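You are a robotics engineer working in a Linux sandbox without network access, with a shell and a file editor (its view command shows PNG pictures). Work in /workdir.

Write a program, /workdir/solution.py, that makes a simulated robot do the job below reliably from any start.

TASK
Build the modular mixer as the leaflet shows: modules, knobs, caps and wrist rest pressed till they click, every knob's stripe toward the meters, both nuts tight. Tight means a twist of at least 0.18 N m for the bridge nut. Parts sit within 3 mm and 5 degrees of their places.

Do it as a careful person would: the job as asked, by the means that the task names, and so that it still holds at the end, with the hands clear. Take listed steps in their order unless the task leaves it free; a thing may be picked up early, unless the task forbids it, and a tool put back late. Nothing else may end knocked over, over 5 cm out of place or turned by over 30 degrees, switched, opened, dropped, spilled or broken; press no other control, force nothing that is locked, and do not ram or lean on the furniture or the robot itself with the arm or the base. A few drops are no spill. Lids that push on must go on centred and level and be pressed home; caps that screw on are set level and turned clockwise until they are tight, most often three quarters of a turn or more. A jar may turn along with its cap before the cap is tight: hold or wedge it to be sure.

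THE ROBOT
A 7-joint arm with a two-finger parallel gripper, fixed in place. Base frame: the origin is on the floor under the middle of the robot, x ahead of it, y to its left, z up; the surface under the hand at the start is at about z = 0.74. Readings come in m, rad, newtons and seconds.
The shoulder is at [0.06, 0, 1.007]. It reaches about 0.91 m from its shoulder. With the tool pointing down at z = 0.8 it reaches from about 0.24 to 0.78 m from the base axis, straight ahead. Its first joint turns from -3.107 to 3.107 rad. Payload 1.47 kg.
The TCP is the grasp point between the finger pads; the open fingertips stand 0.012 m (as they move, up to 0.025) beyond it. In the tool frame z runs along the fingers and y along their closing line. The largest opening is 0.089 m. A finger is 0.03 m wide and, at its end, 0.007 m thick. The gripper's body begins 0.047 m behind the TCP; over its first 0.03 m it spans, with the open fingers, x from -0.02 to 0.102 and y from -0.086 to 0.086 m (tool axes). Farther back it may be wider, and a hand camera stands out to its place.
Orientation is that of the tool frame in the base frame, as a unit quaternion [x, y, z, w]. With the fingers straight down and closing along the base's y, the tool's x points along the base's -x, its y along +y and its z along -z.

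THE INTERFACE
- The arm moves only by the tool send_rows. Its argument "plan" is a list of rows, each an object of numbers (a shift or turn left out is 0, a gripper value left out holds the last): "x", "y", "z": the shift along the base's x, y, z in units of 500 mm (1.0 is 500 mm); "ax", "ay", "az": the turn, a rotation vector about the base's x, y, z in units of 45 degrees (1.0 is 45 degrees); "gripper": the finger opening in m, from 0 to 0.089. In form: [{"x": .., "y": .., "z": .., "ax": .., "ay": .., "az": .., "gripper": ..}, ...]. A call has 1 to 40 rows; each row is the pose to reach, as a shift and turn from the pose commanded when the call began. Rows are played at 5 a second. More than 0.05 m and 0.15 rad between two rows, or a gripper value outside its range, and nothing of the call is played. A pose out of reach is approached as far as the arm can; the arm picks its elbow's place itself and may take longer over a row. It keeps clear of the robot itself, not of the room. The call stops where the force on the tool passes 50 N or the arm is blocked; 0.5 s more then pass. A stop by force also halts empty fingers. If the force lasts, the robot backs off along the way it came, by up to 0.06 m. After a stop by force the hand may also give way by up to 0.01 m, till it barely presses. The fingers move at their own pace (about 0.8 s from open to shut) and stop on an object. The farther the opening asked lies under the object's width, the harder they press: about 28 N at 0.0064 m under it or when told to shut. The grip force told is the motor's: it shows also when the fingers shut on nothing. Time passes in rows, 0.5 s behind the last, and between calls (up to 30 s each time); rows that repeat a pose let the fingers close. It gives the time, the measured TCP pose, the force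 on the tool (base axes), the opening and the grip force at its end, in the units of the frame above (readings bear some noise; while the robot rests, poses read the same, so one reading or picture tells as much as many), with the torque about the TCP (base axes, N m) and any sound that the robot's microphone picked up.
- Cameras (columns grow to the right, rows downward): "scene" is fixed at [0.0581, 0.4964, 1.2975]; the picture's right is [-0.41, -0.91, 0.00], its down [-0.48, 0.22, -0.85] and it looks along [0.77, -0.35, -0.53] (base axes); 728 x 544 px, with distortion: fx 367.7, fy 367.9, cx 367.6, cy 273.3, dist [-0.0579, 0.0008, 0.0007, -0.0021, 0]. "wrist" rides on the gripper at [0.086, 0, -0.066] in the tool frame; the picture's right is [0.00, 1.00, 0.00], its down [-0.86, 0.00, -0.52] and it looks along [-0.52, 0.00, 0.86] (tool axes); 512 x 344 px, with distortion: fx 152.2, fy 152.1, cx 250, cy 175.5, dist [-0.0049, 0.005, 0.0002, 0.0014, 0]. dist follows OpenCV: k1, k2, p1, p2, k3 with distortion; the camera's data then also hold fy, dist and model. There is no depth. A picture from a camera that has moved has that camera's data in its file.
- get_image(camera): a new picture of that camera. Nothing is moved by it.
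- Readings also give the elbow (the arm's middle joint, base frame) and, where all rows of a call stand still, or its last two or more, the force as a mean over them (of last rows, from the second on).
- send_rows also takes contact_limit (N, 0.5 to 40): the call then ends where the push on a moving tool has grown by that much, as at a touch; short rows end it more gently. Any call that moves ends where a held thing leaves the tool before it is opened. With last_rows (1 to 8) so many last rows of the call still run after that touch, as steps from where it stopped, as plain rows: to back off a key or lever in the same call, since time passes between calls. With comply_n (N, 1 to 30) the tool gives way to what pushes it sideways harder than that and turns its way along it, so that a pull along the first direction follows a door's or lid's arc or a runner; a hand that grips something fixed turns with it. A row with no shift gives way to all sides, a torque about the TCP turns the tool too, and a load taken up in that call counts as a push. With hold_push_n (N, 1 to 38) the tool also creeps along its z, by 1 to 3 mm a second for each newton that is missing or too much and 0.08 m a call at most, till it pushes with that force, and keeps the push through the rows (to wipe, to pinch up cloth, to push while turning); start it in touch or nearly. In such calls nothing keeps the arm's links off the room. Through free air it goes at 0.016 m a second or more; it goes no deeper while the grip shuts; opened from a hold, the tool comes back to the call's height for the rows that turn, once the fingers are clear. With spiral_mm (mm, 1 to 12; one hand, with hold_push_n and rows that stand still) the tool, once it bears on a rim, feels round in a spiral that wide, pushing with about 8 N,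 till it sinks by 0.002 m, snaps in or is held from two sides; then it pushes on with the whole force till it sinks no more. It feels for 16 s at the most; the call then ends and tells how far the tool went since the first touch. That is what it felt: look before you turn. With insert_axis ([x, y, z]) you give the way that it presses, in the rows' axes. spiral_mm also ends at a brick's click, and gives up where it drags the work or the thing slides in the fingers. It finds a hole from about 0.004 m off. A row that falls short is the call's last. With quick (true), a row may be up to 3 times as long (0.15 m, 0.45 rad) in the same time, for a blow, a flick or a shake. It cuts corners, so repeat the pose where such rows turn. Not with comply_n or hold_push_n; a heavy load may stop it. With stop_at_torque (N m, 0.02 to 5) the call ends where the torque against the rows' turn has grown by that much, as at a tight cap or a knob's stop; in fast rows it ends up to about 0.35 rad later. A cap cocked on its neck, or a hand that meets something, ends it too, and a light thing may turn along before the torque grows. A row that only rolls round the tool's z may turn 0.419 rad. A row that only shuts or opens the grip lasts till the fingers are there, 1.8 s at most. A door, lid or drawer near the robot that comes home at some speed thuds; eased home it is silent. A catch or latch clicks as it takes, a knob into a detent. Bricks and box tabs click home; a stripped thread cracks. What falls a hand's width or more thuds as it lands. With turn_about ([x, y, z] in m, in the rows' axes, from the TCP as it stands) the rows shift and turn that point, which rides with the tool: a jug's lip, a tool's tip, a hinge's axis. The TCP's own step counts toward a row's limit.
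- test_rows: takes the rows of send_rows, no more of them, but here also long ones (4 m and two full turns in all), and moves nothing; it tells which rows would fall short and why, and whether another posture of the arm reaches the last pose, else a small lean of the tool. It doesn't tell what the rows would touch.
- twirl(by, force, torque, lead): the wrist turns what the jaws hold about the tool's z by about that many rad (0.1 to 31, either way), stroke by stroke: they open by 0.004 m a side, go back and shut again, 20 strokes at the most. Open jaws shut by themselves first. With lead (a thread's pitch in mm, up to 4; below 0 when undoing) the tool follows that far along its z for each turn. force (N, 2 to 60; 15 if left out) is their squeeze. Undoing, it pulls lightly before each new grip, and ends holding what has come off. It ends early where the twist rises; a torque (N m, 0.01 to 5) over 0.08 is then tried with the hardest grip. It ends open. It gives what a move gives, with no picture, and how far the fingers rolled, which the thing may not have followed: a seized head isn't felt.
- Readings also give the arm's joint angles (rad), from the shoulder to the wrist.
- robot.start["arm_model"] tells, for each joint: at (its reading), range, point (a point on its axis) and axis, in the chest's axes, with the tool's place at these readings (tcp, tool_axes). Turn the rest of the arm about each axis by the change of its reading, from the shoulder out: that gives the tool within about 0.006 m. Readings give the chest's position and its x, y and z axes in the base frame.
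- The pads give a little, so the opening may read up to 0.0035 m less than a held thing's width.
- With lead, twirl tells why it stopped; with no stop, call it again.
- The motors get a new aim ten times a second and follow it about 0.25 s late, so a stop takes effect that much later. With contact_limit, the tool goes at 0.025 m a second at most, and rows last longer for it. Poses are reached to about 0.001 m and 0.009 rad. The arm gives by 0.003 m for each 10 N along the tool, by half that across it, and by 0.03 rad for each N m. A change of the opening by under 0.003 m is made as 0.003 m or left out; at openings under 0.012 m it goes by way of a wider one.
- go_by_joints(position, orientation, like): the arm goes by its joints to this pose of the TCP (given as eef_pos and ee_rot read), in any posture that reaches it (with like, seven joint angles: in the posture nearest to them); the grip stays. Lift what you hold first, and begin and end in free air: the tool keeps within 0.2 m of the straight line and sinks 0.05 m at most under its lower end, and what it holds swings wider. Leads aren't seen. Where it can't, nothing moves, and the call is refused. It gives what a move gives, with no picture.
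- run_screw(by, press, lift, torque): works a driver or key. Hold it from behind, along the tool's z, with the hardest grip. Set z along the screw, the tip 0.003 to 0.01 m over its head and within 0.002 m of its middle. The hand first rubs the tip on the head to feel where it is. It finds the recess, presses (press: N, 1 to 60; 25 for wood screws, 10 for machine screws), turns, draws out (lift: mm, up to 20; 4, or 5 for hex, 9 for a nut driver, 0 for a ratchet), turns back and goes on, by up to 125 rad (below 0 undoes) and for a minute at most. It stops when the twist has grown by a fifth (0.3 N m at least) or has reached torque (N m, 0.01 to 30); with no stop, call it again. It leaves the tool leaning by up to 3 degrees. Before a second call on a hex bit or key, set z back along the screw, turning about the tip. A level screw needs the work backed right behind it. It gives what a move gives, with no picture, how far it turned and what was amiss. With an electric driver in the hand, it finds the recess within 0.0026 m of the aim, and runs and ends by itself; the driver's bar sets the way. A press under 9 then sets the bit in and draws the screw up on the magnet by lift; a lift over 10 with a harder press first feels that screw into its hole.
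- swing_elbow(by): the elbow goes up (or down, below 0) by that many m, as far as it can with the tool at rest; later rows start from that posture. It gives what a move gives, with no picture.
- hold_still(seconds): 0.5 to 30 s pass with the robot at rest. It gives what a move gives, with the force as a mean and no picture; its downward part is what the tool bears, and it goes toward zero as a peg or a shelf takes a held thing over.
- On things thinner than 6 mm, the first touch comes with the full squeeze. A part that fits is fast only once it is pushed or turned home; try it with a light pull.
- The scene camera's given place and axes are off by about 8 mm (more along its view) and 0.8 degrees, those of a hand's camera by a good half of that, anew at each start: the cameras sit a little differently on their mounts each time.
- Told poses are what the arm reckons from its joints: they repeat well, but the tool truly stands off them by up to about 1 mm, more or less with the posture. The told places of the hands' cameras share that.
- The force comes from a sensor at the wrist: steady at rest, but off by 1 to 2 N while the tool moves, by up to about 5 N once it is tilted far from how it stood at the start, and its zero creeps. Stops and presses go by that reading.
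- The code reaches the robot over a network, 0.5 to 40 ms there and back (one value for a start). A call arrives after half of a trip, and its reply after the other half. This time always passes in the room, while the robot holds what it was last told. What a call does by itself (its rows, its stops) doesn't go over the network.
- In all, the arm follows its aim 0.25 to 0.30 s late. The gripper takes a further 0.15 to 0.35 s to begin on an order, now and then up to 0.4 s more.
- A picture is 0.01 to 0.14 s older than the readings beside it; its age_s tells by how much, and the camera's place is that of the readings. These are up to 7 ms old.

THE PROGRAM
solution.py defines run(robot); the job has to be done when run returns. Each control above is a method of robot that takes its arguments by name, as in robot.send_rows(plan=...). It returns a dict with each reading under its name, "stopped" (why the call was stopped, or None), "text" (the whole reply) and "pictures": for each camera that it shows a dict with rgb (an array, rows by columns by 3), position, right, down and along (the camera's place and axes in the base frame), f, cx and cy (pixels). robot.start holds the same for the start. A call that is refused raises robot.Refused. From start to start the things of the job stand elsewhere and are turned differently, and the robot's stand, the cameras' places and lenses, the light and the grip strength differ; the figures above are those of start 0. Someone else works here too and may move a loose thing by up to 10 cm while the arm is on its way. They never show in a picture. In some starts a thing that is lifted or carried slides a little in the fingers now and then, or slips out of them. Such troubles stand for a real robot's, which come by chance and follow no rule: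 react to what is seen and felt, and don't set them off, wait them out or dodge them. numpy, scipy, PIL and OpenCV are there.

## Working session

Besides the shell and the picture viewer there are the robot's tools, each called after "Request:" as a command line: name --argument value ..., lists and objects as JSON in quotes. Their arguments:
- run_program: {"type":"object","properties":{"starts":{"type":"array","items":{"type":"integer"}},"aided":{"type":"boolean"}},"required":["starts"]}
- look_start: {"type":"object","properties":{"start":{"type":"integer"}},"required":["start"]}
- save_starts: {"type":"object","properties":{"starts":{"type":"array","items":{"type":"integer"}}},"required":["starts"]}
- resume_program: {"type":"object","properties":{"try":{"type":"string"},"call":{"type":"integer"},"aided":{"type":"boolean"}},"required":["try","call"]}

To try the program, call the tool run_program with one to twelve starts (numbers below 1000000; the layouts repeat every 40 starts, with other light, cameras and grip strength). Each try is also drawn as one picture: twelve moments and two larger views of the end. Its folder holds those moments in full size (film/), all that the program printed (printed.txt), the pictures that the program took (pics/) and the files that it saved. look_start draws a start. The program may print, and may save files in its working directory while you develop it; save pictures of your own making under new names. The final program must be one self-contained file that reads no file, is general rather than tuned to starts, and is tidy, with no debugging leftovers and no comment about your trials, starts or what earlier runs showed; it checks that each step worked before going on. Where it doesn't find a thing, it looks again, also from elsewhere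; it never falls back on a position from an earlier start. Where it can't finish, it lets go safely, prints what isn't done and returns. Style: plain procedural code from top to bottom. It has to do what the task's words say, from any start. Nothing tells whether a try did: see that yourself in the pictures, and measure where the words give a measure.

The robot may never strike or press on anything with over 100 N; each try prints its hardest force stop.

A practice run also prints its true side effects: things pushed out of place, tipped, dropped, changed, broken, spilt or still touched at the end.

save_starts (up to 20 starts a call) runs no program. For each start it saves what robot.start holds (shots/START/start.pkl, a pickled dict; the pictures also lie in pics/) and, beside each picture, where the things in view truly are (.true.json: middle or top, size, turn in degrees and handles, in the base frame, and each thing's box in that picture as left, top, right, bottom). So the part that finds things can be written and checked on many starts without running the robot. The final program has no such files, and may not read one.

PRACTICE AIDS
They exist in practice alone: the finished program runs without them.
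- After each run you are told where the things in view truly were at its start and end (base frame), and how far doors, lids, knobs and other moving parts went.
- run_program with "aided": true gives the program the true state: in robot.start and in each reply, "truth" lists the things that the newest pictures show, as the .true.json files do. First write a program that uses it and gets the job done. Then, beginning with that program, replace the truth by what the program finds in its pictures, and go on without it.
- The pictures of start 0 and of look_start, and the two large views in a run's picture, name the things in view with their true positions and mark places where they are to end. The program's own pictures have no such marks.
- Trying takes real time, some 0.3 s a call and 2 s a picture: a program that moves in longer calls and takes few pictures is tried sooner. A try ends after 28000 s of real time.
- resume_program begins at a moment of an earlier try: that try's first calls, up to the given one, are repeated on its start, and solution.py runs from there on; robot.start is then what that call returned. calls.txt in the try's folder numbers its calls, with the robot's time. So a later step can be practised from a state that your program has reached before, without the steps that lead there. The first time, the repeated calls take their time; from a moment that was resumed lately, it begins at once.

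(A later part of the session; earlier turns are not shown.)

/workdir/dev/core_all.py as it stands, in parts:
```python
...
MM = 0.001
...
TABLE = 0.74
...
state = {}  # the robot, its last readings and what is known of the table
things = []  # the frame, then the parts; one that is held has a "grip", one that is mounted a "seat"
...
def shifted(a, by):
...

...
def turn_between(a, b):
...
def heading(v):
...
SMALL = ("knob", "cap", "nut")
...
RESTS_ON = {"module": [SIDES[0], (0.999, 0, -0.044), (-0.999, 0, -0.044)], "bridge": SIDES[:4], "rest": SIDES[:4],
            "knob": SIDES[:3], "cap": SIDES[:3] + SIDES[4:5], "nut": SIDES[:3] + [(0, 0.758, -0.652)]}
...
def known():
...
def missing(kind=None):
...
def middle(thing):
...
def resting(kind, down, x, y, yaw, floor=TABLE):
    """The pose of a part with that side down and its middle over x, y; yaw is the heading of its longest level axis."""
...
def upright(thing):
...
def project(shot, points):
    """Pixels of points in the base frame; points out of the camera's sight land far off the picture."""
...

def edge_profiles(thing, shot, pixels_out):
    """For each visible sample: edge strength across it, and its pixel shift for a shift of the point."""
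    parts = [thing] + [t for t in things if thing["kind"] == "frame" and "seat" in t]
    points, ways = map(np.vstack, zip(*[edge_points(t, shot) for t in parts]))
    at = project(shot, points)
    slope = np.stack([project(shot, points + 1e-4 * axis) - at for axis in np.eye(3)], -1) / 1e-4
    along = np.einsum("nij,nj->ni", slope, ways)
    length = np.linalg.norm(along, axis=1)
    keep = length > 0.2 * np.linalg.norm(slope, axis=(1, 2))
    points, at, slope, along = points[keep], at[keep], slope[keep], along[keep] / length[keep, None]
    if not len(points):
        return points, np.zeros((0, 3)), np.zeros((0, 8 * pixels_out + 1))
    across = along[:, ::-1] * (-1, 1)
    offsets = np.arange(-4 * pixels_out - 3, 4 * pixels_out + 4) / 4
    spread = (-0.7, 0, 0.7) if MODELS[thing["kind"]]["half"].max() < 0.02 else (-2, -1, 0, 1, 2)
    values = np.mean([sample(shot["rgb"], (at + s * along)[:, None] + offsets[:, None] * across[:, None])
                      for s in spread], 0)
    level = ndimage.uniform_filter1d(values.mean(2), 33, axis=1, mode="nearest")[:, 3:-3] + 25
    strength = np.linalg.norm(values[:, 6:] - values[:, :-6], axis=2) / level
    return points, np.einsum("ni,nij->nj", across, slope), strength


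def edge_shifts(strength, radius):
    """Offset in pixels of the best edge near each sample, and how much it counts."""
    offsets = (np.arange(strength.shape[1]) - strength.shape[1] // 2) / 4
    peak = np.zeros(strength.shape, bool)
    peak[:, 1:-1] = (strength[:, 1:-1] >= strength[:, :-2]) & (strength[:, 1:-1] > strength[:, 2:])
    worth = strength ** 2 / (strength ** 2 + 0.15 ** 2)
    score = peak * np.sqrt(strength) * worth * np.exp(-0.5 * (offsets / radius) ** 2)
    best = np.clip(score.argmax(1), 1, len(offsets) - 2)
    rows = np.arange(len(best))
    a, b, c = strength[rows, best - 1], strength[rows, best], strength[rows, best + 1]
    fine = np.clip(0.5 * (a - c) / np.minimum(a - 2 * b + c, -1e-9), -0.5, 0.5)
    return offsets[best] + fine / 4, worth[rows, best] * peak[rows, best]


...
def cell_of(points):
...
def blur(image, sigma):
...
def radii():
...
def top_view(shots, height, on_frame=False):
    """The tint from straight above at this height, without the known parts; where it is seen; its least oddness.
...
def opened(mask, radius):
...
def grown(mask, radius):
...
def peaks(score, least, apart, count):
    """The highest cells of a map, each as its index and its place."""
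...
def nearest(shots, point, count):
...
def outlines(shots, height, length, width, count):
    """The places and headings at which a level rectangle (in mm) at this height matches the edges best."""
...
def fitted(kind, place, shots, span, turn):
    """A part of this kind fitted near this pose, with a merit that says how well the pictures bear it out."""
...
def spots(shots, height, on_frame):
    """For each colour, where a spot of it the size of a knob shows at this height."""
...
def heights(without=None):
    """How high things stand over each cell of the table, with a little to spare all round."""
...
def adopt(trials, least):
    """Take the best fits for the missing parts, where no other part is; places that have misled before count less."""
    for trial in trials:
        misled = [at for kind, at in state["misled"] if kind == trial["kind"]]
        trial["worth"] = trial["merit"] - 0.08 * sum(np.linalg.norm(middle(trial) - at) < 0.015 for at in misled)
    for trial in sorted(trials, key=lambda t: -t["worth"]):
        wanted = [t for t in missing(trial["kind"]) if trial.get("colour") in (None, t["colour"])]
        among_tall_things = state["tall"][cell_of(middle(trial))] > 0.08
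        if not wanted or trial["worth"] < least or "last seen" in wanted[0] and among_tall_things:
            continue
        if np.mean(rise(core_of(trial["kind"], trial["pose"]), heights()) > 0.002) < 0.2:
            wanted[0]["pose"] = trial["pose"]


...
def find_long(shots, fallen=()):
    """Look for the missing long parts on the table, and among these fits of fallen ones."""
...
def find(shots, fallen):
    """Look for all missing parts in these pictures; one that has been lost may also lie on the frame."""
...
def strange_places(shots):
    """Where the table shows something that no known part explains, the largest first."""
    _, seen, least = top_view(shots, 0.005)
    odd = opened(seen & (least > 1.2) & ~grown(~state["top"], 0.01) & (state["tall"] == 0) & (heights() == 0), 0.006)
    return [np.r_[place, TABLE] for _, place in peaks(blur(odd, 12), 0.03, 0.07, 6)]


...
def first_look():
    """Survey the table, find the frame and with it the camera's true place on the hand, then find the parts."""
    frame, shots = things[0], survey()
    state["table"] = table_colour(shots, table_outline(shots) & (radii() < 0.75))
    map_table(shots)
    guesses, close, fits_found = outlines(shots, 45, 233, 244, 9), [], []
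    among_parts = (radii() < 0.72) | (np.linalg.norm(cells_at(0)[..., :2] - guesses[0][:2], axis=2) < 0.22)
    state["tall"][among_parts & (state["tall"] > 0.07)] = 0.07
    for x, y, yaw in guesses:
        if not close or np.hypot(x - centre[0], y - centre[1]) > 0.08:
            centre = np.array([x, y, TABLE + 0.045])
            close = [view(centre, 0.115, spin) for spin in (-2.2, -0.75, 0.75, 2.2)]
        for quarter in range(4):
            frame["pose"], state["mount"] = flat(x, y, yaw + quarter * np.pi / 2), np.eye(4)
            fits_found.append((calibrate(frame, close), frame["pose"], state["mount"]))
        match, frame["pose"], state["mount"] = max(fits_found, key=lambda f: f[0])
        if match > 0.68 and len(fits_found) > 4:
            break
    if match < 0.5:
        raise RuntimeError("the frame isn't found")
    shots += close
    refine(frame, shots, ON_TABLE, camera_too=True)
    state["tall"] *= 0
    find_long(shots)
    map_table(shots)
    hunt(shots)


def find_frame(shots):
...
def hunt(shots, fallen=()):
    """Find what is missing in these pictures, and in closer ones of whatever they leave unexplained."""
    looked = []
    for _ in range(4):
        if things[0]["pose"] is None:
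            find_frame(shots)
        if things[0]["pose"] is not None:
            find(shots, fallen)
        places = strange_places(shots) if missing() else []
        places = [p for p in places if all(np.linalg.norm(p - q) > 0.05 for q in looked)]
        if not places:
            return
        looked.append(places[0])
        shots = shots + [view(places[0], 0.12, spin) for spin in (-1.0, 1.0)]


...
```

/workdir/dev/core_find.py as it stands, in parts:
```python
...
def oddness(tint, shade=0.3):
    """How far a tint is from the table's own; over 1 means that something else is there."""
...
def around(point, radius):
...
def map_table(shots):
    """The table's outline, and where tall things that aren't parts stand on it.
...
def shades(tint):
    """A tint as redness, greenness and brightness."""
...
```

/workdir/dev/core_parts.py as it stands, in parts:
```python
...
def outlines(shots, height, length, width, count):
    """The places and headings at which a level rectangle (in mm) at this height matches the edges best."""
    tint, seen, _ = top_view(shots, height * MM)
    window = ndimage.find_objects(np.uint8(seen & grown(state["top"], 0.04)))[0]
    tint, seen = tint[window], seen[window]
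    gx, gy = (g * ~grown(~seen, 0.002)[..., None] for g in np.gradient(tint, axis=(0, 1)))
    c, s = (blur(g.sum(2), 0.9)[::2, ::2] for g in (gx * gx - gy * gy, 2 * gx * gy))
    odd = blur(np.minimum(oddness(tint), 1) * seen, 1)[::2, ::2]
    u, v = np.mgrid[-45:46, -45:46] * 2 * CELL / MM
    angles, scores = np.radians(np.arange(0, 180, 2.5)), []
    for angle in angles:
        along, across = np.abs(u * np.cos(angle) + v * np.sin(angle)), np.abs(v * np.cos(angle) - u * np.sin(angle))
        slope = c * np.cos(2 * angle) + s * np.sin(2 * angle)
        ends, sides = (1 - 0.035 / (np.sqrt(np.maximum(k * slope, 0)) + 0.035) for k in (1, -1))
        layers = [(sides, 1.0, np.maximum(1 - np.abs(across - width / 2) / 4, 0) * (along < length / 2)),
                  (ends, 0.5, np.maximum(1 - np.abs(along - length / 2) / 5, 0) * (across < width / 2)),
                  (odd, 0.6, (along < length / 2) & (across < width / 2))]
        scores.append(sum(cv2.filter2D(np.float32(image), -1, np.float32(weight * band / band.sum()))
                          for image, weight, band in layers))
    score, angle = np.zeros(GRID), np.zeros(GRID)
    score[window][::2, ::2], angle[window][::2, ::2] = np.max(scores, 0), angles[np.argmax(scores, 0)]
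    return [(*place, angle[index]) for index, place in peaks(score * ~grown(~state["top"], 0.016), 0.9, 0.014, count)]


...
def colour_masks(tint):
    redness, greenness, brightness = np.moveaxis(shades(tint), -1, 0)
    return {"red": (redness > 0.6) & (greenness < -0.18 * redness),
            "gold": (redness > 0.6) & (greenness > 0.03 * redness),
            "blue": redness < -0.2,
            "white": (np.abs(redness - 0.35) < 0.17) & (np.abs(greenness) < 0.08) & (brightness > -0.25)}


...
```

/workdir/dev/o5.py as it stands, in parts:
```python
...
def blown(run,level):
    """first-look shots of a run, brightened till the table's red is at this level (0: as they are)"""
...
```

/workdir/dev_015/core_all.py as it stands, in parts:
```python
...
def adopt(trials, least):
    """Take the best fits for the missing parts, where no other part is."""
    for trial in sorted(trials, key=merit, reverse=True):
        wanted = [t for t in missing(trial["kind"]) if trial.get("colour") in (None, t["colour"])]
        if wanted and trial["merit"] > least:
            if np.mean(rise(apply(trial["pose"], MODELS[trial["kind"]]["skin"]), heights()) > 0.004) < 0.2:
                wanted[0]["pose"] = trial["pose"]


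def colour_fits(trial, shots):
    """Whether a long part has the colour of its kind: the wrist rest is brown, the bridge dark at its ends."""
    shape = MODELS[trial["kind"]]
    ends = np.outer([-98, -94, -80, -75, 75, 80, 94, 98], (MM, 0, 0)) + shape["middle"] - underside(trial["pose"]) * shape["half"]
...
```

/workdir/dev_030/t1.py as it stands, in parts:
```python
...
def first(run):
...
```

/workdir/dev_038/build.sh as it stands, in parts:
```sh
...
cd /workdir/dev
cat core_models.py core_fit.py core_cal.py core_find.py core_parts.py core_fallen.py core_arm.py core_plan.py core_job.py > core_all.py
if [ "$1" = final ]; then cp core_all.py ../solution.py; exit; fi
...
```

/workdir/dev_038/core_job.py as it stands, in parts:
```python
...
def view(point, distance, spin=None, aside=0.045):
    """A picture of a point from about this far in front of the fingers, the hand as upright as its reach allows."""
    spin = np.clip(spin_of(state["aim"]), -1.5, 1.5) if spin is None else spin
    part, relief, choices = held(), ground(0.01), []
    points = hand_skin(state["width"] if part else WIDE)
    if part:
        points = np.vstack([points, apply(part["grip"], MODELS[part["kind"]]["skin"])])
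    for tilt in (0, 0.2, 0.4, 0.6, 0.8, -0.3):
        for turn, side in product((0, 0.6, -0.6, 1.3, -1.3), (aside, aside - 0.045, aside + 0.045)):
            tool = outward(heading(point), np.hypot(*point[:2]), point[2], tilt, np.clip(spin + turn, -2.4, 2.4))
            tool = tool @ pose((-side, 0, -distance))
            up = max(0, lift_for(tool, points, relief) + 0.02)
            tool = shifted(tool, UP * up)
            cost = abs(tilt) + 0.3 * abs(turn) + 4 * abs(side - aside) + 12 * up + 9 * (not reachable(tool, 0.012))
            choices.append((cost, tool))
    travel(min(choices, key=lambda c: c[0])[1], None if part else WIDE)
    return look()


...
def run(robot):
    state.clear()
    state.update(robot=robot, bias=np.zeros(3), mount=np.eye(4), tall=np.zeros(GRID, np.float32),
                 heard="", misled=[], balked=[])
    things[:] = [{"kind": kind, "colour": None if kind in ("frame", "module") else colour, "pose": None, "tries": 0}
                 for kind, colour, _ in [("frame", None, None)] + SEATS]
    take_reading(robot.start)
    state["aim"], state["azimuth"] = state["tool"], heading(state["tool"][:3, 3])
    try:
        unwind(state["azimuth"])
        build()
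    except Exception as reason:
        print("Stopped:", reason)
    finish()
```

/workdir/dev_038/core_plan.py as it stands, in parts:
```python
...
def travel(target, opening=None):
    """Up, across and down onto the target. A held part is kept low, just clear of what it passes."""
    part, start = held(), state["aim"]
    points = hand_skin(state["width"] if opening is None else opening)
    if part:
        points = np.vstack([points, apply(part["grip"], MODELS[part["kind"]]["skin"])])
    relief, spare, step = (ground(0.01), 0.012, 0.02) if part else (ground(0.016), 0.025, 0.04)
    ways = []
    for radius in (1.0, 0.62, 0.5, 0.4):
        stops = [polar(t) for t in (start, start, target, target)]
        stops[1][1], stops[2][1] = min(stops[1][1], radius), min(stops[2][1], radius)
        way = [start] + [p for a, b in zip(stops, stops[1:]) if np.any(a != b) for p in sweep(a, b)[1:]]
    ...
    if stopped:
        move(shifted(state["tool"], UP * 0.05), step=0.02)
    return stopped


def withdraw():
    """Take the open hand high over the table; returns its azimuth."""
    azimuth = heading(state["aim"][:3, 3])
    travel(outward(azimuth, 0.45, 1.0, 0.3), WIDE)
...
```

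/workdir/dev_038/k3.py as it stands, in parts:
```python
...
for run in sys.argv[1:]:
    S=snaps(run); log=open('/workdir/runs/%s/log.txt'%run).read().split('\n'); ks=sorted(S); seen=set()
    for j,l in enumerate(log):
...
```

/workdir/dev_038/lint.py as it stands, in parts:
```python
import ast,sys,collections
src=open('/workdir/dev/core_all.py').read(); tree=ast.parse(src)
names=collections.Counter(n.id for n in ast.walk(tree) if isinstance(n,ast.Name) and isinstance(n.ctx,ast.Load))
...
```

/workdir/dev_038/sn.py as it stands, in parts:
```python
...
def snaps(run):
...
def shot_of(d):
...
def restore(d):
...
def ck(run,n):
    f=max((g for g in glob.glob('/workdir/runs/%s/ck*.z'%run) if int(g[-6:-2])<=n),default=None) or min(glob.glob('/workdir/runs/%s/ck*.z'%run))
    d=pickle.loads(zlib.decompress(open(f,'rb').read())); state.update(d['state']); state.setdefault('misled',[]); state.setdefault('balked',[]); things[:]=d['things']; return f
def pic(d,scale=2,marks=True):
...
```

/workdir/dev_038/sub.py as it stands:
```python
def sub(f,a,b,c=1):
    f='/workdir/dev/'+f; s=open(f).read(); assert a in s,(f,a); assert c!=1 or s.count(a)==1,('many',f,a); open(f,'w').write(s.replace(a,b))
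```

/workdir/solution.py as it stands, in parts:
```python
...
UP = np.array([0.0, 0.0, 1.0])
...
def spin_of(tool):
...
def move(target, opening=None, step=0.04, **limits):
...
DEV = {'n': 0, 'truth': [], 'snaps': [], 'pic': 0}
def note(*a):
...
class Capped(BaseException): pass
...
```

```bash
cd /workdir/dev; export OMP_NUM_THREADS=1; python3 - <<'EOF'
exec(open('/workdir/dev/sub.py').read())
sub('core_parts.py','''    redness, greenness, brightness = np.moveaxis(shades(tint), -1, 0)
    return {"red": (redness > 0.6) & (greenness < -0.18 * redness),
            "gold": (redness > 0.6) & (greenness > 0.03 * redness),
            "blue": redness < -0.2,
            "white": (np.abs(redness - 0.35) < 0.17) & (np.abs(greenness) < 0.08) & (brightness > -0.25)}
''','''    """Where each colour shows. Colours are paler the nearer the table comes to the camera's white."""
    redness, greenness, brightness = np.moveaxis(shades(tint), -1, 0)
    room = min(np.log(263) - state["table"][0], 0.35) / 0.35
    return {"red": (redness > 0.3 + 0.3 * room) & (greenness < -0.18 * redness),
            "gold": (redness > 0.3 + 0.3 * room) & (greenness > 0.03 * redness),
            "blue": redness < -0.1 - 0.1 * room,
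            "white": (redness > 0.025 + 0.155 * room) & (redness < 0.52) & (brightness > -0.1 - 0.15 * room)
            & (np.abs(greenness) < 0.11 - 0.03 * room)}
''')
EOF
sh build.sh dev; cd ..; python3 dev/o6.py 038_start323:0 038_start322:290 038_start319:275 038_start316:290 038_start325:270 038_start326:310 | cut -c1-160
```

```text
038_start323:0 [238. 255. 255.]
   red 4 hit 4 / 4 [[0.54, -0.17, -0.3], [0.56, -0.17, -0.32], [0.54, -0.17, -0.32], [0.56, -0.2, -0.25]]
   white 8 hit 4 / 4 [[0.18, -0.07, 0.06], [0.16, -0.07, 0.05], [0.09, -0.04, 0.03], [0.16, -0.04, 0.05]]
   blue 4 hit 4 / 4 [[-0.14, 0.0, -0.29], [-0.13, -0.01, -0.28], [-0.13, 0.01, -0.24], [-0.12, 0.02, -0.33]]
   gold 2 hit 2 / 2 [[1.22, 0.24, -0.91], [0.93, 0.22, -0.3]]
038_start322:290 [237. 255. 255.]
   red 5 hit 4 / 4 [[0.51, -0.16, -0.31], [0.7, -0.27, -0.36], [0.63, -0.24, -0.29], [0.66, -0.3, -0.29]]
   white 8 hit 3 / 4 [[0.05, -0.03, 0.01], [0.13, -0.06, 0.04], [0.12, -0.06, 0.03], [0.17, -0.08, 0.04]]
   blue 8 hit 4 / 4 [[-0.26, 0.03, -0.32], [-0.41, -0.01, -0.36], [-0.29, 0.01, -0.27], [-0.2, 0.0, -0.24]]
   gold 8 hit 2 / 2 [[1.3, 0.29, -0.97], [1.34, 0.29, -0.99]]
038_start319:275 [237. 255. 255.]
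   red 5 hit 4 / 4 [[0.67, -0.17, -0.36], [0.83, -0.27, -0.4], [0.71, -0.21, -0.31], [0.93, -0.27, -0.5]]
   white 8 hit 4 / 4 [[0.09, -0.02, 0.0], [0.12, -0.03, 0.02], [0.1, -0.04, 0.02], [0.07, -0.02, 0.0]]
   blue 5 hit 4 / 4 [[-0.22, 0.02, -0.32], [-0.21, 0.0, -0.33], [-0.23, -0.01, -0.33], [-0.21, -0.03, -0.29]]
   gold 4 hit 2 / 2 [[0.44, 0.1, -0.18], [1.12, 0.32, -0.41]]
038_start316:290 [241. 259. 257.]
   red 6 hit 4 / 4 [[0.94, -0.27, -0.49], [0.82, -0.24, -0.44], [1.17, -0.36, -0.65], [0.76, -0.21, -0.42]]
   white 8 hit 2 / 4 [[0.19, -0.01, -0.07], [0.21, -0.01, -0.02], [0.18, -0.02, -0.08], [0.18, -0.02, -0.1]]
   blue 4 hit 4 / 4 [[-0.24, -0.04, -0.39], [-0.24, -0.02, -0.41], [-0.14, -0.04, -0.35], [-0.23, -0.02, -0.42]]
   gold 5 hit 2 / 2 [[1.65, 0.31, -1.3], [1.58, 0.26, -1.3]]
038_start325:270 [237. 255. 255.]
   red 4 hit 4 / 4 [[0.85, -0.31, -0.4], [0.71, -0.23, -0.33], [0.89, -0.34, -0.35], [0.79, -0.29, -0.25]]
   white 8 hit 4 / 4 [[0.16, -0.05, 0.05], [0.29, -0.03, 0.13], [0.2, -0.07, 0.07], [0.17, -0.06, 0.06]]
   blue 7 hit 4 / 4 [[-0.11, -0.02, -0.28], [-0.29, -0.05, -0.25], [-0.19, -0.03, -0.29], [-0.24, -0.03, -0.28]]
   gold 3 hit 2 / 2 [[0.75, 0.18, -0.17], [1.4, 0.28, -0.91]]
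038_start326:310 [242. 259. 260.]
   red 7 hit 4 / 4 [[0.57, -0.19, -0.3], [0.73, -0.24, -0.44], [0.55, -0.21, -0.36], [0.69, -0.24, -0.41]]
   white 8 hit 1 / 4 [[0.02, -0.01, -0.01], [0.01, -0.0, -0.01], [0.04, -0.02, 0.01], [0.04, -0.02, 0.01]]
   blue 8 hit 4 / 4 [[-0.27, 0.05, -0.32], [-0.15, 0.05, -0.29], [-0.11, 0.02, -0.23], [-0.3, 0.01, -0.34]]
   gold 5 hit 2 / 2 [[0.72, 0.29, -0.28], [1.12, 0.32, -0.55]]
```

```bash
cd /workdir; export OMP_NUM_THREADS=1; cat > dev/o7.py <<'EOF'
exec(open('/workdir/dev/o5.py').read())
T323=[('knob',316.6,-150.9),('knob',364,-259.7),('knob',376.4,-405.3),('knob',322,-494),('cap',569,-462),('cap',538,-507),('cap',644,-241),('cap',465,-292),('module',565,432)]
for a in sys.argv[1:]:
    run,level=a.split(':'); shots,ref=blown(run,float(level)); t0=time.time()
    R=[(t['kind'],middle(t)[:2],t['pose']) for t in things[1:] if t['pose'] is not None]
    if run.endswith('323'): R+=[(k,np.array([x,y])*MM,None) for k,x,y in T323]
    for t in things[1:]: t['pose']=None; t.pop('last seen',None)
    map_table(shots); state['tall']*=0; find_long(shots); map_table(shots); find(shots,())
    bad=[]
    for t in known()[1:]:
        c=[r for r in R if r[0]==t['kind'] and np.linalg.norm(r[1]-middle(t)[:2])<0.012]
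        if not c: bad.append(('FALSE',t['kind'],(middle(t)*1e3).round().tolist()))
        elif c[0][2] is not None and abs(c[0][2][2,2]-t['pose'][2,2])>0.3: bad.append(('side',t['kind']))
    miss=[(r[0],(r[1]*1e3).round().tolist()) for r in R if not any(t['kind']==r[0] and np.linalg.norm(r[1]-middle(t)[:2])<0.012 for t in known())]
    print(a,(np.exp(state['table'])-8).round(),'%.0fs'%(time.time()-t0),bad,'MISS',miss,'strange',[(p[:2]*1e3).round().tolist() for p in strange_places(shots)] if missing() else '',flush=True)
EOF
python3 dev/o7.py 038_start323:0 038_start322:290 038_start319:275 038_start316:290 038_start326:310
```

```text
038_start323:0 [238. 255. 255.] 82s [] MISS [('cap', [569.0, -462.0]), ('cap', [538.0, -507.0]), ('cap', [465.0, -292.0]), ('module', [565.0, 432.0])] strange [[592.0, 422.0], [516.0, 176.0], [676.0, 428.0], [474.0, 248.0], [962.0, -346.0], [520.0, 414.0]]
038_start322:290 [237. 255. 255.] 36s [] MISS [('cap', [445.0, -284.0]), ('cap', [604.0, -142.0]), ('cap', [546.0, -295.0]), ('cap', [643.0, -282.0])] strange [[940.0, 380.0], [920.0, 452.0], [910.0, 524.0], [900.0, 596.0], [1012.0, 354.0], [700.0, 274.0]]
038_start319:275 [237. 255. 255.] 74s [] MISS [('module', [530.0, 592.0]), ('module', [562.0, 409.0]), ('module', [640.0, 299.0]), ('cap', [427.0, -94.0]), ('cap', [480.0, -352.0]), ('cap', [715.0, -198.0])] strange [[612.0, 436.0], [540.0, 410.0], [610.0, 290.0], [608.0, 508.0], [536.0, 482.0], [614.0, 200.0]]
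038_start316:290 [241. 259. 257.] 44s [('FALSE', 'module', [827.0, -514.0, 768.0])] MISS [('module', [482.0, 411.0]), ('cap', [569.0, -314.0]), ('cap', [478.0, -178.0])] strange [[522.0, 412.0], [450.0, 416.0], [596.0, 146.0], [580.0, 220.0], [594.0, 410.0], [652.0, 222.0]]
038_start326:310 [242. 259. 260.] 81s [] MISS [('module', [472.0, 184.0]), ('module', [511.0, 452.0]), ('cap', [317.0, -69.0]), ('cap', [309.0, 96.0]), ('cap', [335.0, -187.0]), ('cap', [625.0, -228.0])] strange [[972.0, -384.0], [512.0, 168.0], [244.0, 24.0], [802.0, 316.0], [246.0, -48.0], [964.0, 270.0]]
```

```bash
cd /workdir; export OMP_NUM_THREADS=1; cat > dev/o8.py <<'EOF'
exec(open('/workdir/dev/o5.py').read())
import re
def events(run,kinds):
    out=[]
    for l in open('/workdir/runs/%s/log.txt'%run):
        m=re.match(r'confirm @(\d+) ([a-z]+)(\d+)\.\S+ True (\S+)',l)
        if m and m[2] in kinds: out.append((int(m[1]),int(m[3]),float(m[4])))
    return out
def trial(run,level,kinds,S):
    res=[]; ck(run,0); g=level/(np.exp(state['table'][0])-8)
    shots,_=blown(run,level); tab=state['table'].copy(); ck(run,0); tab0=state['table'].copy()
    for n,i,m in events(run,kinds):
        if n not in S: continue
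        s=restore(S[n]); t=things[i]; place=t['pose']
        if place is None or t['kind']=='module' and upright(t): continue
        t['pose']=None; state['table']=tab0; a=fitted(t['kind'],place,[s],0.006,0.1 if t['kind'] in SMALL else 0.04)
        s=shot_of(S[n]); s['rgb']=np.float32(np.rint(blur(np.minimum(s['rgb']*g,255),0.4))); state['table']=tab
        r=np.random.RandomState(n); start=shifted(a['pose'],np.r_[r.uniform(-.002,.002,2),0])
        row=[]
        for v in VARIANTS:
            v(); b=fitted(t['kind'],start,[s],0.006,0.1 if t['kind'] in SMALL else 0.04)
            row+=[b['merit'],1e3*np.linalg.norm(middle(b)-middle(a)),abs(np.degrees(turn_between(a['pose'],b['pose'])[2]))]
        VARIANTS[0](); res.append((t['kind'],a['merit'],*row))
    return res
src=open('/workdir/dev/core_all.py').read(); body=src[src.index('def edge_profiles'):src.index('def edge_shifts')]
def variant(k):
    def f(): exec(body.replace("    return points, np.einsum(","    strength *= 1 + %f * ndimage.maximum_filter1d(np.mean(values > 250, 2), 7, axis=1)[:, 3:-3].astype(float) ** 2\n    return points, np.einsum("%k),globals())
    return f
def variant2(k):
    def f(): exec(body.replace("    return points, np.einsum(","    strength *= 1 + %f * np.clip((level - 225) / 50, 0, 1)\n    return points, np.einsum("%k),globals())
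    return f
VARIANTS=[variant(0),variant2(1),variant2(2),variant2(3.5)]
R=[]
for a in sys.argv[1:]:
    run,level=a.split(':'); R+=trial(run,float(level),('cap','module','nut'),snaps(run))
for k in ('cap','module','nut'):
    A=np.array([r[1:] for r in R if r[0]==k]); print(k,len(A),'normal merit',np.percentile(A[:,0],[0,10,50]).round(2))
    for j in range(len(VARIANTS)): print('   merit',np.percentile(A[:,1+3*j],[0,10,50]).round(2),'err',np.percentile(A[:,2+3*j],[50,90,100]).round(1),'deg',np.percentile(A[:,3+3*j],[50,90,100]).round(1))
EOF
time python3 dev/o8.py 038_start322:290 038_start319:275 038_start316:290 038_start326:310 038_start325:270
```

```text
cap 40 normal merit [0.24 0.66 0.76]
   merit [0.28 0.65 0.76] err [0.1 0.7 3.3] deg [0.4 1.4 5.4]
   merit [0.31 0.69 0.79] err [0.1 0.7 3.4] deg [0.4 1.5 5.5]
   merit [0.24 0.7  0.82] err [0.1 0.7 3.9] deg [0.3 1.2 5.4]
   merit [0.28 0.7  0.82] err [0.1 0.8 3.9] deg [0.3 1.3 5.4]
module 20 normal merit [0.73 0.74 0.83]
   merit [0.53 0.56 0.66] err [0.3 1.  3.4] deg [0.1 0.2 0.3]
   merit [0.54 0.59 0.71] err [0.3 1.  3.4] deg [0.1 0.2 0.3]
   merit [0.55 0.61 0.75] err [0.2 1.  3.3] deg [0.1 0.2 0.2]
   merit [0.56 0.62 0.77] err [0.2 1.  3.2] deg [0.1 0.2 0.2]
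nut 26 normal merit [0.77 0.84 0.88]
   merit [0.6  0.75 0.86] err [0.1 0.3 0.4] deg [0. 0. 0.]
   merit [0.6  0.75 0.87] err [0.1 0.3 0.4] deg [0. 0. 0.]
   merit [0.62 0.76 0.88] err [0.1 0.3 0.4] deg [0. 0. 0.]
   merit [0.63 0.76 0.88] err [0.1 0.3 0.4] deg [0. 0. 0.]
real	0m12.562s
user	0m12.300s
sys	0m0.257s
```

```bash
cd /workdir/dev; export OMP_NUM_THREADS=1; python3 - <<'EOF'
exec(open('/workdir/dev/sub.py').read())
sub('core_fit.py','''    strength = np.linalg.norm(values[:, 6:] - values[:, :-6], axis=2) / level
''','''    # Near the camera's white, most of an edge's contrast is clipped away.
    strength = np.linalg.norm(values[:, 6:] - values[:, :-6], axis=2) / level * np.interp(level, (245, 275), (1, 3))
''')
sub('core_parts.py','''    """Take the best fits for the missing parts, where no other part is; places that have misled before count less."""
    for trial in trials:
        misled = [at for kind, at in state["misled"] if kind == trial["kind"]]
        trial["worth"] = trial["merit"] - 0.08 * sum(np.linalg.norm(middle(trial) - at) < 0.015 for at in misled)
    for trial in sorted(trials, key=lambda t: -t["worth"]):
        wanted = [t for t in missing(trial["kind"]) if trial.get("colour") in (None, t["colour"])]
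        among_tall_things = state["tall"][cell_of(middle(trial))] > 0.08
        if not wanted or trial["worth"] < least or "last seen" in wanted[0] and among_tall_things:
            continue
''','''    """Take the best fits for the missing parts, where no other part is.
    Places that have misled before count less, and so do those among the tall things."""
    for trial in trials:
        misled = sum(kind == trial["kind"] and np.linalg.norm(middle(trial) - at) < 0.015 for kind, at in state["misled"])
        trial["hemmed in"] = state["tall"][cell_of(middle(trial))] > 0.08
        trial["worth"] = trial["merit"] - 0.08 * misled - 0.1 * trial["hemmed in"]
    for trial in sorted(trials, key=lambda t: -t["worth"]):
        wanted = [t for t in missing(trial["kind"]) if trial.get("colour") in (None, t["colour"])]
        if not wanted or trial["worth"] < least or "last seen" in wanted[0] and trial["hemmed in"]:
            continue
''')
sub('core_parts.py','''    """Where the table shows something that no known part explains, the largest first."""
    _, seen, least = top_view(shots, 0.005)
    odd = opened(seen & (least > 1.2) & ~grown(~state["top"], 0.01) & (state["tall"] == 0) & (heights() == 0), 0.006)
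    return [np.r_[place, TABLE] for _, place in peaks(blur(odd, 12), 0.03, 0.07, 6)]
''','''    """Where the table shows something that no known part explains, the largest first,
    taking turns with the spots that have a missing part's colour."""
    free = ~grown(~state["top"], 0.01) & (state["tall"] == 0) & (heights() == 0) & (radii() < 0.9)
    odd = opened((top_view(shots, 0.005)[2] > 1.2) & free, 0.006)
    lists = [[place for _, place in peaks(blur(odd, 12), 0.03, 0.07, 6)]]
    lists += [some for colour, some in spots(shots, 0.013, False).items() if any(t["colour"] == colour for t in missing())]
    return [np.r_[some[i], TABLE] for i in range(6) for some in lists if i < len(some) and free[cell_of(some[i])]]
''')
sub('core_job.py','''    state["tall"] *= 0
''','')
sub('core_job.py','''    looked = []
    for _ in range(4):
        if things[0]["pose"] is None:
            find_frame(shots)
        if things[0]["pose"] is not None:
            find(shots, fallen)
        places = strange_places(shots) if missing() else []
        places = [p for p in places if all(np.linalg.norm(p - q) > 0.05 for q in looked)]
        if not places:
            return
''','''    looked, left = [], []
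    while True:
        if things[0]["pose"] is None:
            find_frame(shots)
        if things[0]["pose"] is not None:
            find(shots, fallen)
        left.append(len(missing()))
        places = strange_places(shots) if missing() and left.count(left[-1]) < 5 else []
        places = [p for p in places if all(np.linalg.norm(p - q) > 0.05 for q in looked)]
        if not places:
            return
''')
EOF
sh build.sh dev; cd ..; sed -i "s/map_table(shots); state\['tall'\]\*=0; find_long/map_table(shots); state['tall'][(radii()<0.72)\&(state['tall']>0.07)]=0.07; find_long/" dev/o7.py;  python3 dev/o7.py 038_start323:0 038_start319:275 038_start316:290 038_start326:310; grep -n "^def missing" -A4 dev/core_all.py
```

```text
038_start323:0 [238. 255. 255.] 83s [] MISS [('cap', [538.0, -507.0]), ('cap', [465.0, -292.0]), ('module', [565.0, 432.0])] strange [[592.0, 422.0], [540.0, -506.0], [516.0, 176.0], [464.0, -290.0], [676.0, 428.0], [476.0, 248.0], [520.0, 414.0], [582.0, 102.0]]
038_start319:275 [237. 255. 255.] 68s [] MISS [('module', [530.0, 592.0]), ('module', [562.0, 409.0]), ('module', [640.0, 299.0]), ('cap', [715.0, -198.0])] strange [[612.0, 436.0], [716.0, -196.0], [540.0, 410.0], [610.0, 290.0], [608.0, 508.0], [616.0, 448.0], [536.0, 482.0], [636.0, 456.0], [614.0, 200.0]]
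038_start316:290 [241. 259. 257.] 72s [] MISS [('module', [482.0, 411.0]), ('cap', [569.0, -314.0]), ('cap', [478.0, -178.0])] strange [[522.0, 412.0], [450.0, 416.0], [460.0, 432.0], [596.0, 146.0], [578.0, 220.0], [650.0, 222.0], [876.0, -180.0], [594.0, 410.0], [620.0, -298.0]]
038_start326:310 [242. 259. 260.] 70s [] MISS [('module', [472.0, 184.0]), ('module', [511.0, 452.0]), ('cap', [317.0, -69.0]), ('cap', [309.0, 96.0]), ('cap', [335.0, -187.0]), ('cap', [625.0, -228.0])] strange [[512.0, 168.0], [244.0, 24.0], [810.0, -278.0], [802.0, 316.0], [790.0, 332.0], [246.0, -48.0], [622.0, -234.0], [378.0, 236.0], [376.0, 202.0], [598.0, 478.0], [408.0, 196.0]]
266:def missing(kind=None):
267-    return [t for t in things if t["pose"] is None and t["tries"] < PATIENCE and kind in (None, t["kind"])]
268-
269-
270-def loose():
```

```bash
cd /workdir; export OMP_NUM_THREADS=1; cat > dev/o9.py <<'EOF'
exec(open('/workdir/dev/o5.py').read())
ims=[]
for a in sys.argv[1:]:
    run,level=a.split(':'); shots,ref=blown(run,float(level))
    R=[(middle(t)[:2],t['pose']) for t in things[1:5] if t['pose'] is not None and not upright(t)]
    if run.endswith('323'): R=[(np.array([565,432])*MM,None)]
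    for t in things[1:5]:
        if t['pose'] is not None and not upright(t): t['pose']=None
    map_table(shots)
    C=outlines(shots,41,158,36,12); print(a,len(C))
    for p,P in R:
        near=[(i,c) for i,c in enumerate(C) if np.linalg.norm(np.array(c[:2])-p)<0.035]
        print('  ',(p*1e3).round(),[(i,((np.array(c[:2])-p)*1e3).round().tolist(),round(np.degrees(c[2]))) for i,c in near], None if P is None else ('true merit %.2f'%fitted('module',P,shots,0.003,0.02)['merit'],round(np.degrees(heading(P[:,0]))%180)))
        for i,c in near:
            print('       ',[round(fitted('module',resting('module',down,c[0],c[1],c[2]+end),shots,0.013,0.04)['merit'],2) for down in RESTS_ON['module'][1:3] for end in (0,np.pi)])
        tint=top_view(shots,0.041)[0][around(p,0.14)]; im=cv2.resize(np.uint8(np.clip(150*np.exp(2*tint),0,255))[::-1,::-1,::-1],(300,300))
        row=[im]
        for s in nearest(shots,np.r_[p,TABLE+0.02],3):
            u=project(s,np.r_[p,TABLE+0.02]); row.append(cv2.resize(cv2.getRectSubPix(np.uint8(s['rgb'][...,::-1]),(150,150),tuple(map(float,u))),(300,300)))
        ims.append(np.hstack(row+[im*0]*(4-len(row))))
cv2.imwrite('/workdir/v/t.png',np.vstack(ims))
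EOF
python3 dev/o9.py 038_start323:0 038_start319:275
```

```text
038_start323:0 12
   [565. 432.] [] None
038_start319:275 12
   [530. 592.] [] ('true merit 0.75', 77)
   [562. 409.] [] ('true merit 0.69', 112)
   [640. 299.] [] ('true merit 0.80', 92)
```

View /workdir/v/t.png

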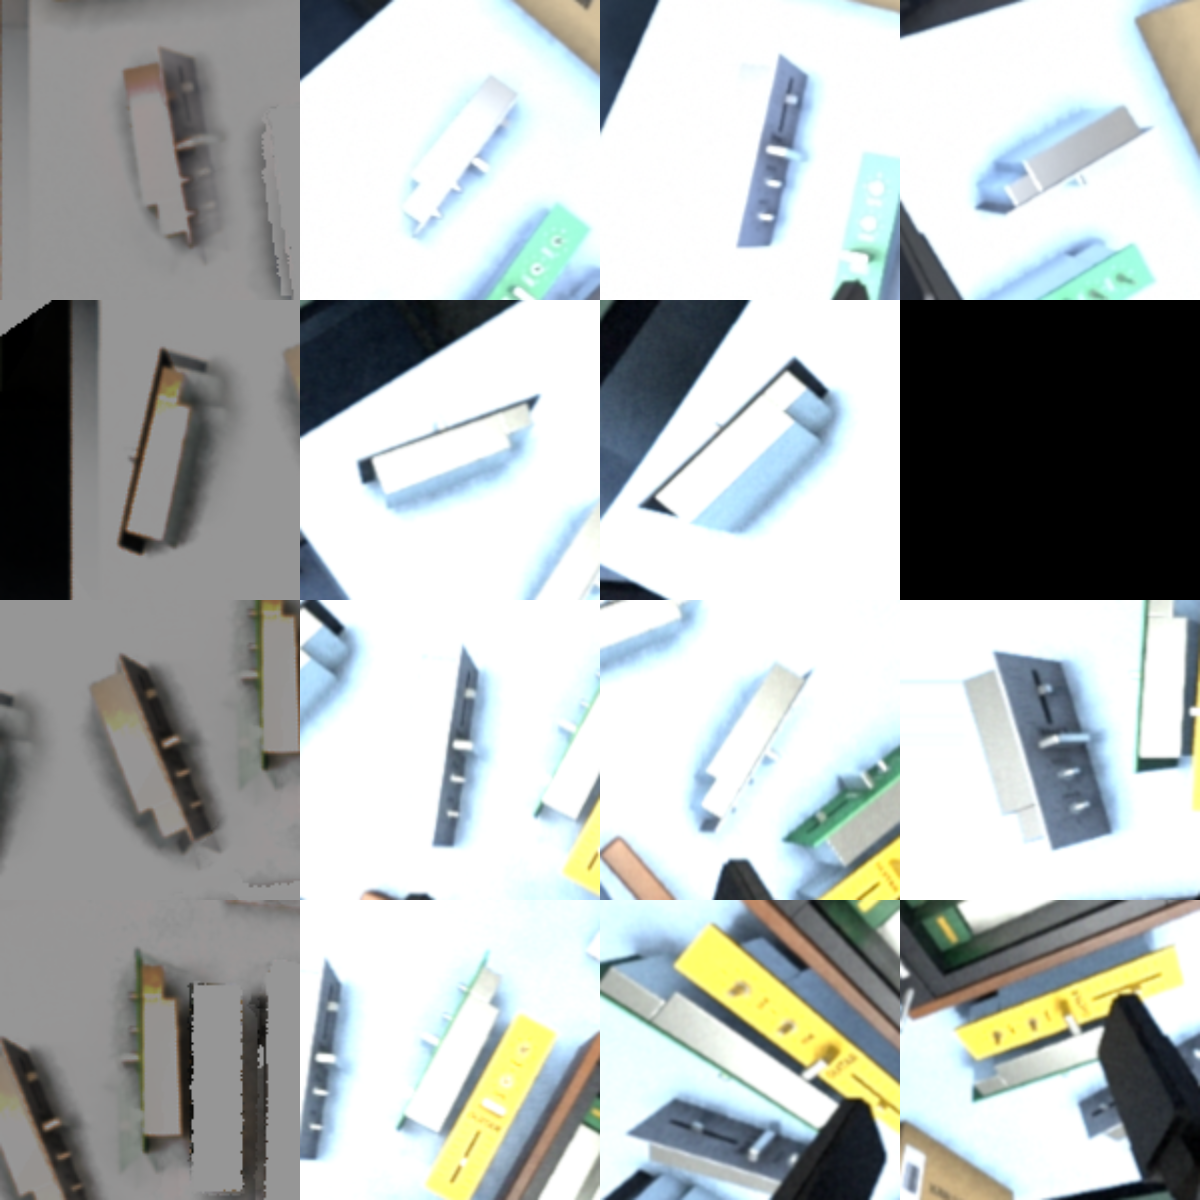

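```bash
cd /workdir/dev; export OMP_NUM_THREADS=1; python3 - <<'EOF'
exec(open('/workdir/dev/sub.py').read())
sub('core_parts.py','''    tint, seen, _ = top_view(shots, height * MM)
''','''    tint, seen, least = top_view(shots, height * MM)
''')
sub('core_parts.py','''    tint, seen = tint[window], seen[window]
''','''    tint, seen, least = tint[window], seen[window], np.nan_to_num(least[window], nan=1)
''')
sub('core_parts.py','''np.minimum(oddness(tint), 1) * seen''','''np.clip(np.maximum(oddness(tint), least), 0, 1) * seen''')
sub('core_parts.py','''    return [(*place, angle[index]) for index, place in peaks(score * ~grown(~state["top"], 0.016), 0.9, 0.014, count)]
''','''    score = score * ~grown(~state["top"], 0.016) - 0.2 * (state["tall"] > 0.08) * (width < 100)
    return [(*place, angle[index]) for index, place in peaks(score, 0.9, 0.014, count)]
''')
EOF
sh build.sh dev; cd ..; sed -i "s/    map_table(shots)$/    map_table(shots); state['tall'][(radii()<0.72)\&(state['tall']>0.07)]=0.07/" dev/o9.py; python3 dev/o9.py 038_start323:0 038_start319:275 038_start316:290 038_start326:310 038_start319:0
```

```text
038_start323:0 12
   [565. 432.] [(1, [-1.0, -4.0], 10)] None
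        [np.float64(0.53), np.float64(0.34), np.float64(0.35), np.float64(0.62)]
038_start319:275 12
   [530. 592.] [(0, [-2.0, -12.0], 168), (2, [-18.0, -8.0], 165), (6, [14.0, -12.0], 170)] ('true merit 0.75', 77)
        [np.float64(0.68), np.float64(0.33), np.float64(0.33), np.float64(0.75)]
        [np.float64(0.58), np.float64(0.33), np.float64(0.33), np.float64(0.57)]
        [np.float64(0.68), np.float64(0.34), np.float64(0.33), np.float64(0.75)]
   [562. 409.] [(5, [-6.0, 11.0], 22), (11, [-6.0, -25.0], 22)] ('true merit 0.69', 112)
        [np.float64(0.54), np.float64(0.34), np.float64(0.34), np.float64(0.68)]
        [np.float64(0.35), np.float64(0.4), np.float64(0.41), np.float64(0.35)]
   [640. 299.] [(1, [0.0, -11.0], 0), (4, [-16.0, -11.0], 2)] ('true merit 0.80', 92)
        [np.float64(0.51), np.float64(0.7), np.float64(0.8), np.float64(0.51)]
        [np.float64(0.5), np.float64(0.69), np.float64(0.61), np.float64(0.53)]
038_start316:290 12
   [482. 411.] [(1, [-2.0, 13.0], 172), (4, [14.0, -23.0], 172), (9, [-18.0, 13.0], 172)] ('true merit 0.76', 83)
        [np.float64(0.43), np.float64(0.64), np.float64(0.76), np.float64(0.4)]
        [np.float64(0.49), np.float64(0.42), np.float64(0.4), np.float64(0.47)]
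        [np.float64(0.4), np.float64(0.5), np.float64(0.51), np.float64(0.38)]
   [660. 435.] [(5, [-28.0, 9.0], 95)] ('true merit 0.83', 5)
        [np.float64(0.53), np.float64(0.41), np.float64(0.36), np.float64(0.48)]
038_start326:310 12
   [472. 184.] [(1, [0.0, -12.0], 172)] ('true merit 0.55', 82)
        [np.float64(0.48), np.float64(0.35), np.float64(0.34), np.float64(0.59)]
   [511. 452.] [] ('true merit 0.54', 78)
038_start319:0 12
   [530. 592.] [(4, [-2.0, -12.0], 168)] ('true merit 0.81', 77)
        [np.float64(0.74), np.float64(0.36), np.float64(0.36), np.float64(0.81)]
   [562. 409.] [(1, [-6.0, 11.0], 22), (7, [-22.0, 3.0], 22), (9, [-6.0, -25.0], 22)] ('true merit 0.74', 112)
        [np.float64(0.59), np.float64(0.38), np.float64(0.36), np.float64(0.74)]
        [np.float64(0.46), np.float64(0.35), np.float64(0.35), np.float64(0.48)]
        [np.float64(0.34), np.float64(0.36), np.float64(0.4), np.float64(0.34)]
   [640. 299.] [(0, [0.0, -11.0], 0), (2, [-16.0, -11.0], 2)] ('true merit 0.78', 92)
        [np.float64(0.5), np.float64(0.69), np.float64(0.78), np.float64(0.49)]
        [np.float64(0.48), np.float64(0.63), np.float64(0.59), np.float64(0.52)]
```

```bash
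cd /workdir/dev; export OMP_NUM_THREADS=1; python3 - <<'EOF'
exec(open('/workdir/dev/sub.py').read())
sub('core_plan.py','''        move(shifted(state["tool"], UP * 0.05), step=0.02)
    return stopped
''','''        move(shifted(state["tool"], UP * 0.05), step=0.02)
        state["knocks"] += "force" in stopped or "blocked" in stopped
        if state["knocks"] > 2:
            state["knocks"] = -np.inf
            raise RuntimeError("the arm keeps meeting something that it doesn't see")
    return stopped
''')
EOF
grep -h -o "stopped in row[^;(]*" ../runs/03*/log.txt | sed 's/[0-9]\+//g' | sort | uniq -c; python3 - <<'EOF'
exec(open('/workdir/dev/sub.py').read())
sub('core_plan.py','''        state["knocks"] += "force" in stopped or "blocked" in stopped
        if state["knocks"] > 2:
            state["knocks"] = -np.inf
            raise RuntimeError("the arm keeps meeting something that it doesn't see")
''','''        state["knocks"] += "force" in stopped or "blocked" in stopped
''')
sub('core_job.py','''    spin = np.clip(spin_of(state["aim"]), -1.5, 1.5) if spin is None else spin
''','''    if state["knocks"] > 2:
        raise RuntimeError("the arm keeps meeting something that it doesn't see")
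    spin = np.clip(spin_of(state["aim"]), -1.5, 1.5) if spin is None else spin
''')
sub('core_job.py','''heard="", misled=[], balked=[])''','''heard="", misled=[], balked=[], knocks=0)''')
EOF
cat > x_blow.py <<'EOF'
real_make = make_shot
def make_shot(picture, width=None):
    s = real_make(picture, width)
    if 'gain' not in DEV:
        w = np.float32(state['robot'].start['pictures']['wrist']['rgb'])
        bright = np.percentile(s['rgb'][..., 0][:200], 75)
        DEV['gain'] = 1.0 if np.mean(w.min(2) >= 250) > 0.03 else (225 + int(w.sum()) % 60) / bright
        note('GAIN %.2f -> %.0f' % (DEV['gain'], DEV['gain'] * bright))
    if DEV['gain'] != 1: s['rgb'] = np.float32(np.rint(blur(np.minimum(s['rgb'] * DEV['gain'], 255), 0.4)))
    if time.process_time() > 1100: raise Capped()
    return s
DEV['cap'] = 720
EOF
sed -i "s/state.setdefault('balked',\[\]);/state.setdefault('balked',[]); state.setdefault('knocks',0);/" sn.py
sh build.sh dev - x_blow.py; python3 lint.py; cd ..; grep -c . solution.py; grep -h "^FOUND" runs/037*/log.txt | cut -c1-12 | tr '\n' ' '; cp -r dev dev_039 2>/dev/null
```

```text
   2227 stopped in row : TOUCH
    124 stopped in row : it sank and bears again, or is held from two sides
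      1 stopped in row : the arm was blocked 
      8 stopped in row : the force on the tool passed its limit at  N 
     35 stopped in row : the held thing left the tool
unused top: ['run']
1761
FOUND 5s mou FOUND 1s mou FOUND 5s mou FOUND 5s mou FOUND 1s mou FOUND 5s mou FOUND 5s mou FOUND 5s mou FOUND 6s mou FOUND 5s mou FOUND 5s mou FOUND 5s mou FOUND 1s mou FOUND 5s mou FOUND 5s mou FOUND 5s mou FOUND 5s mou FOUND 5s mou 
```

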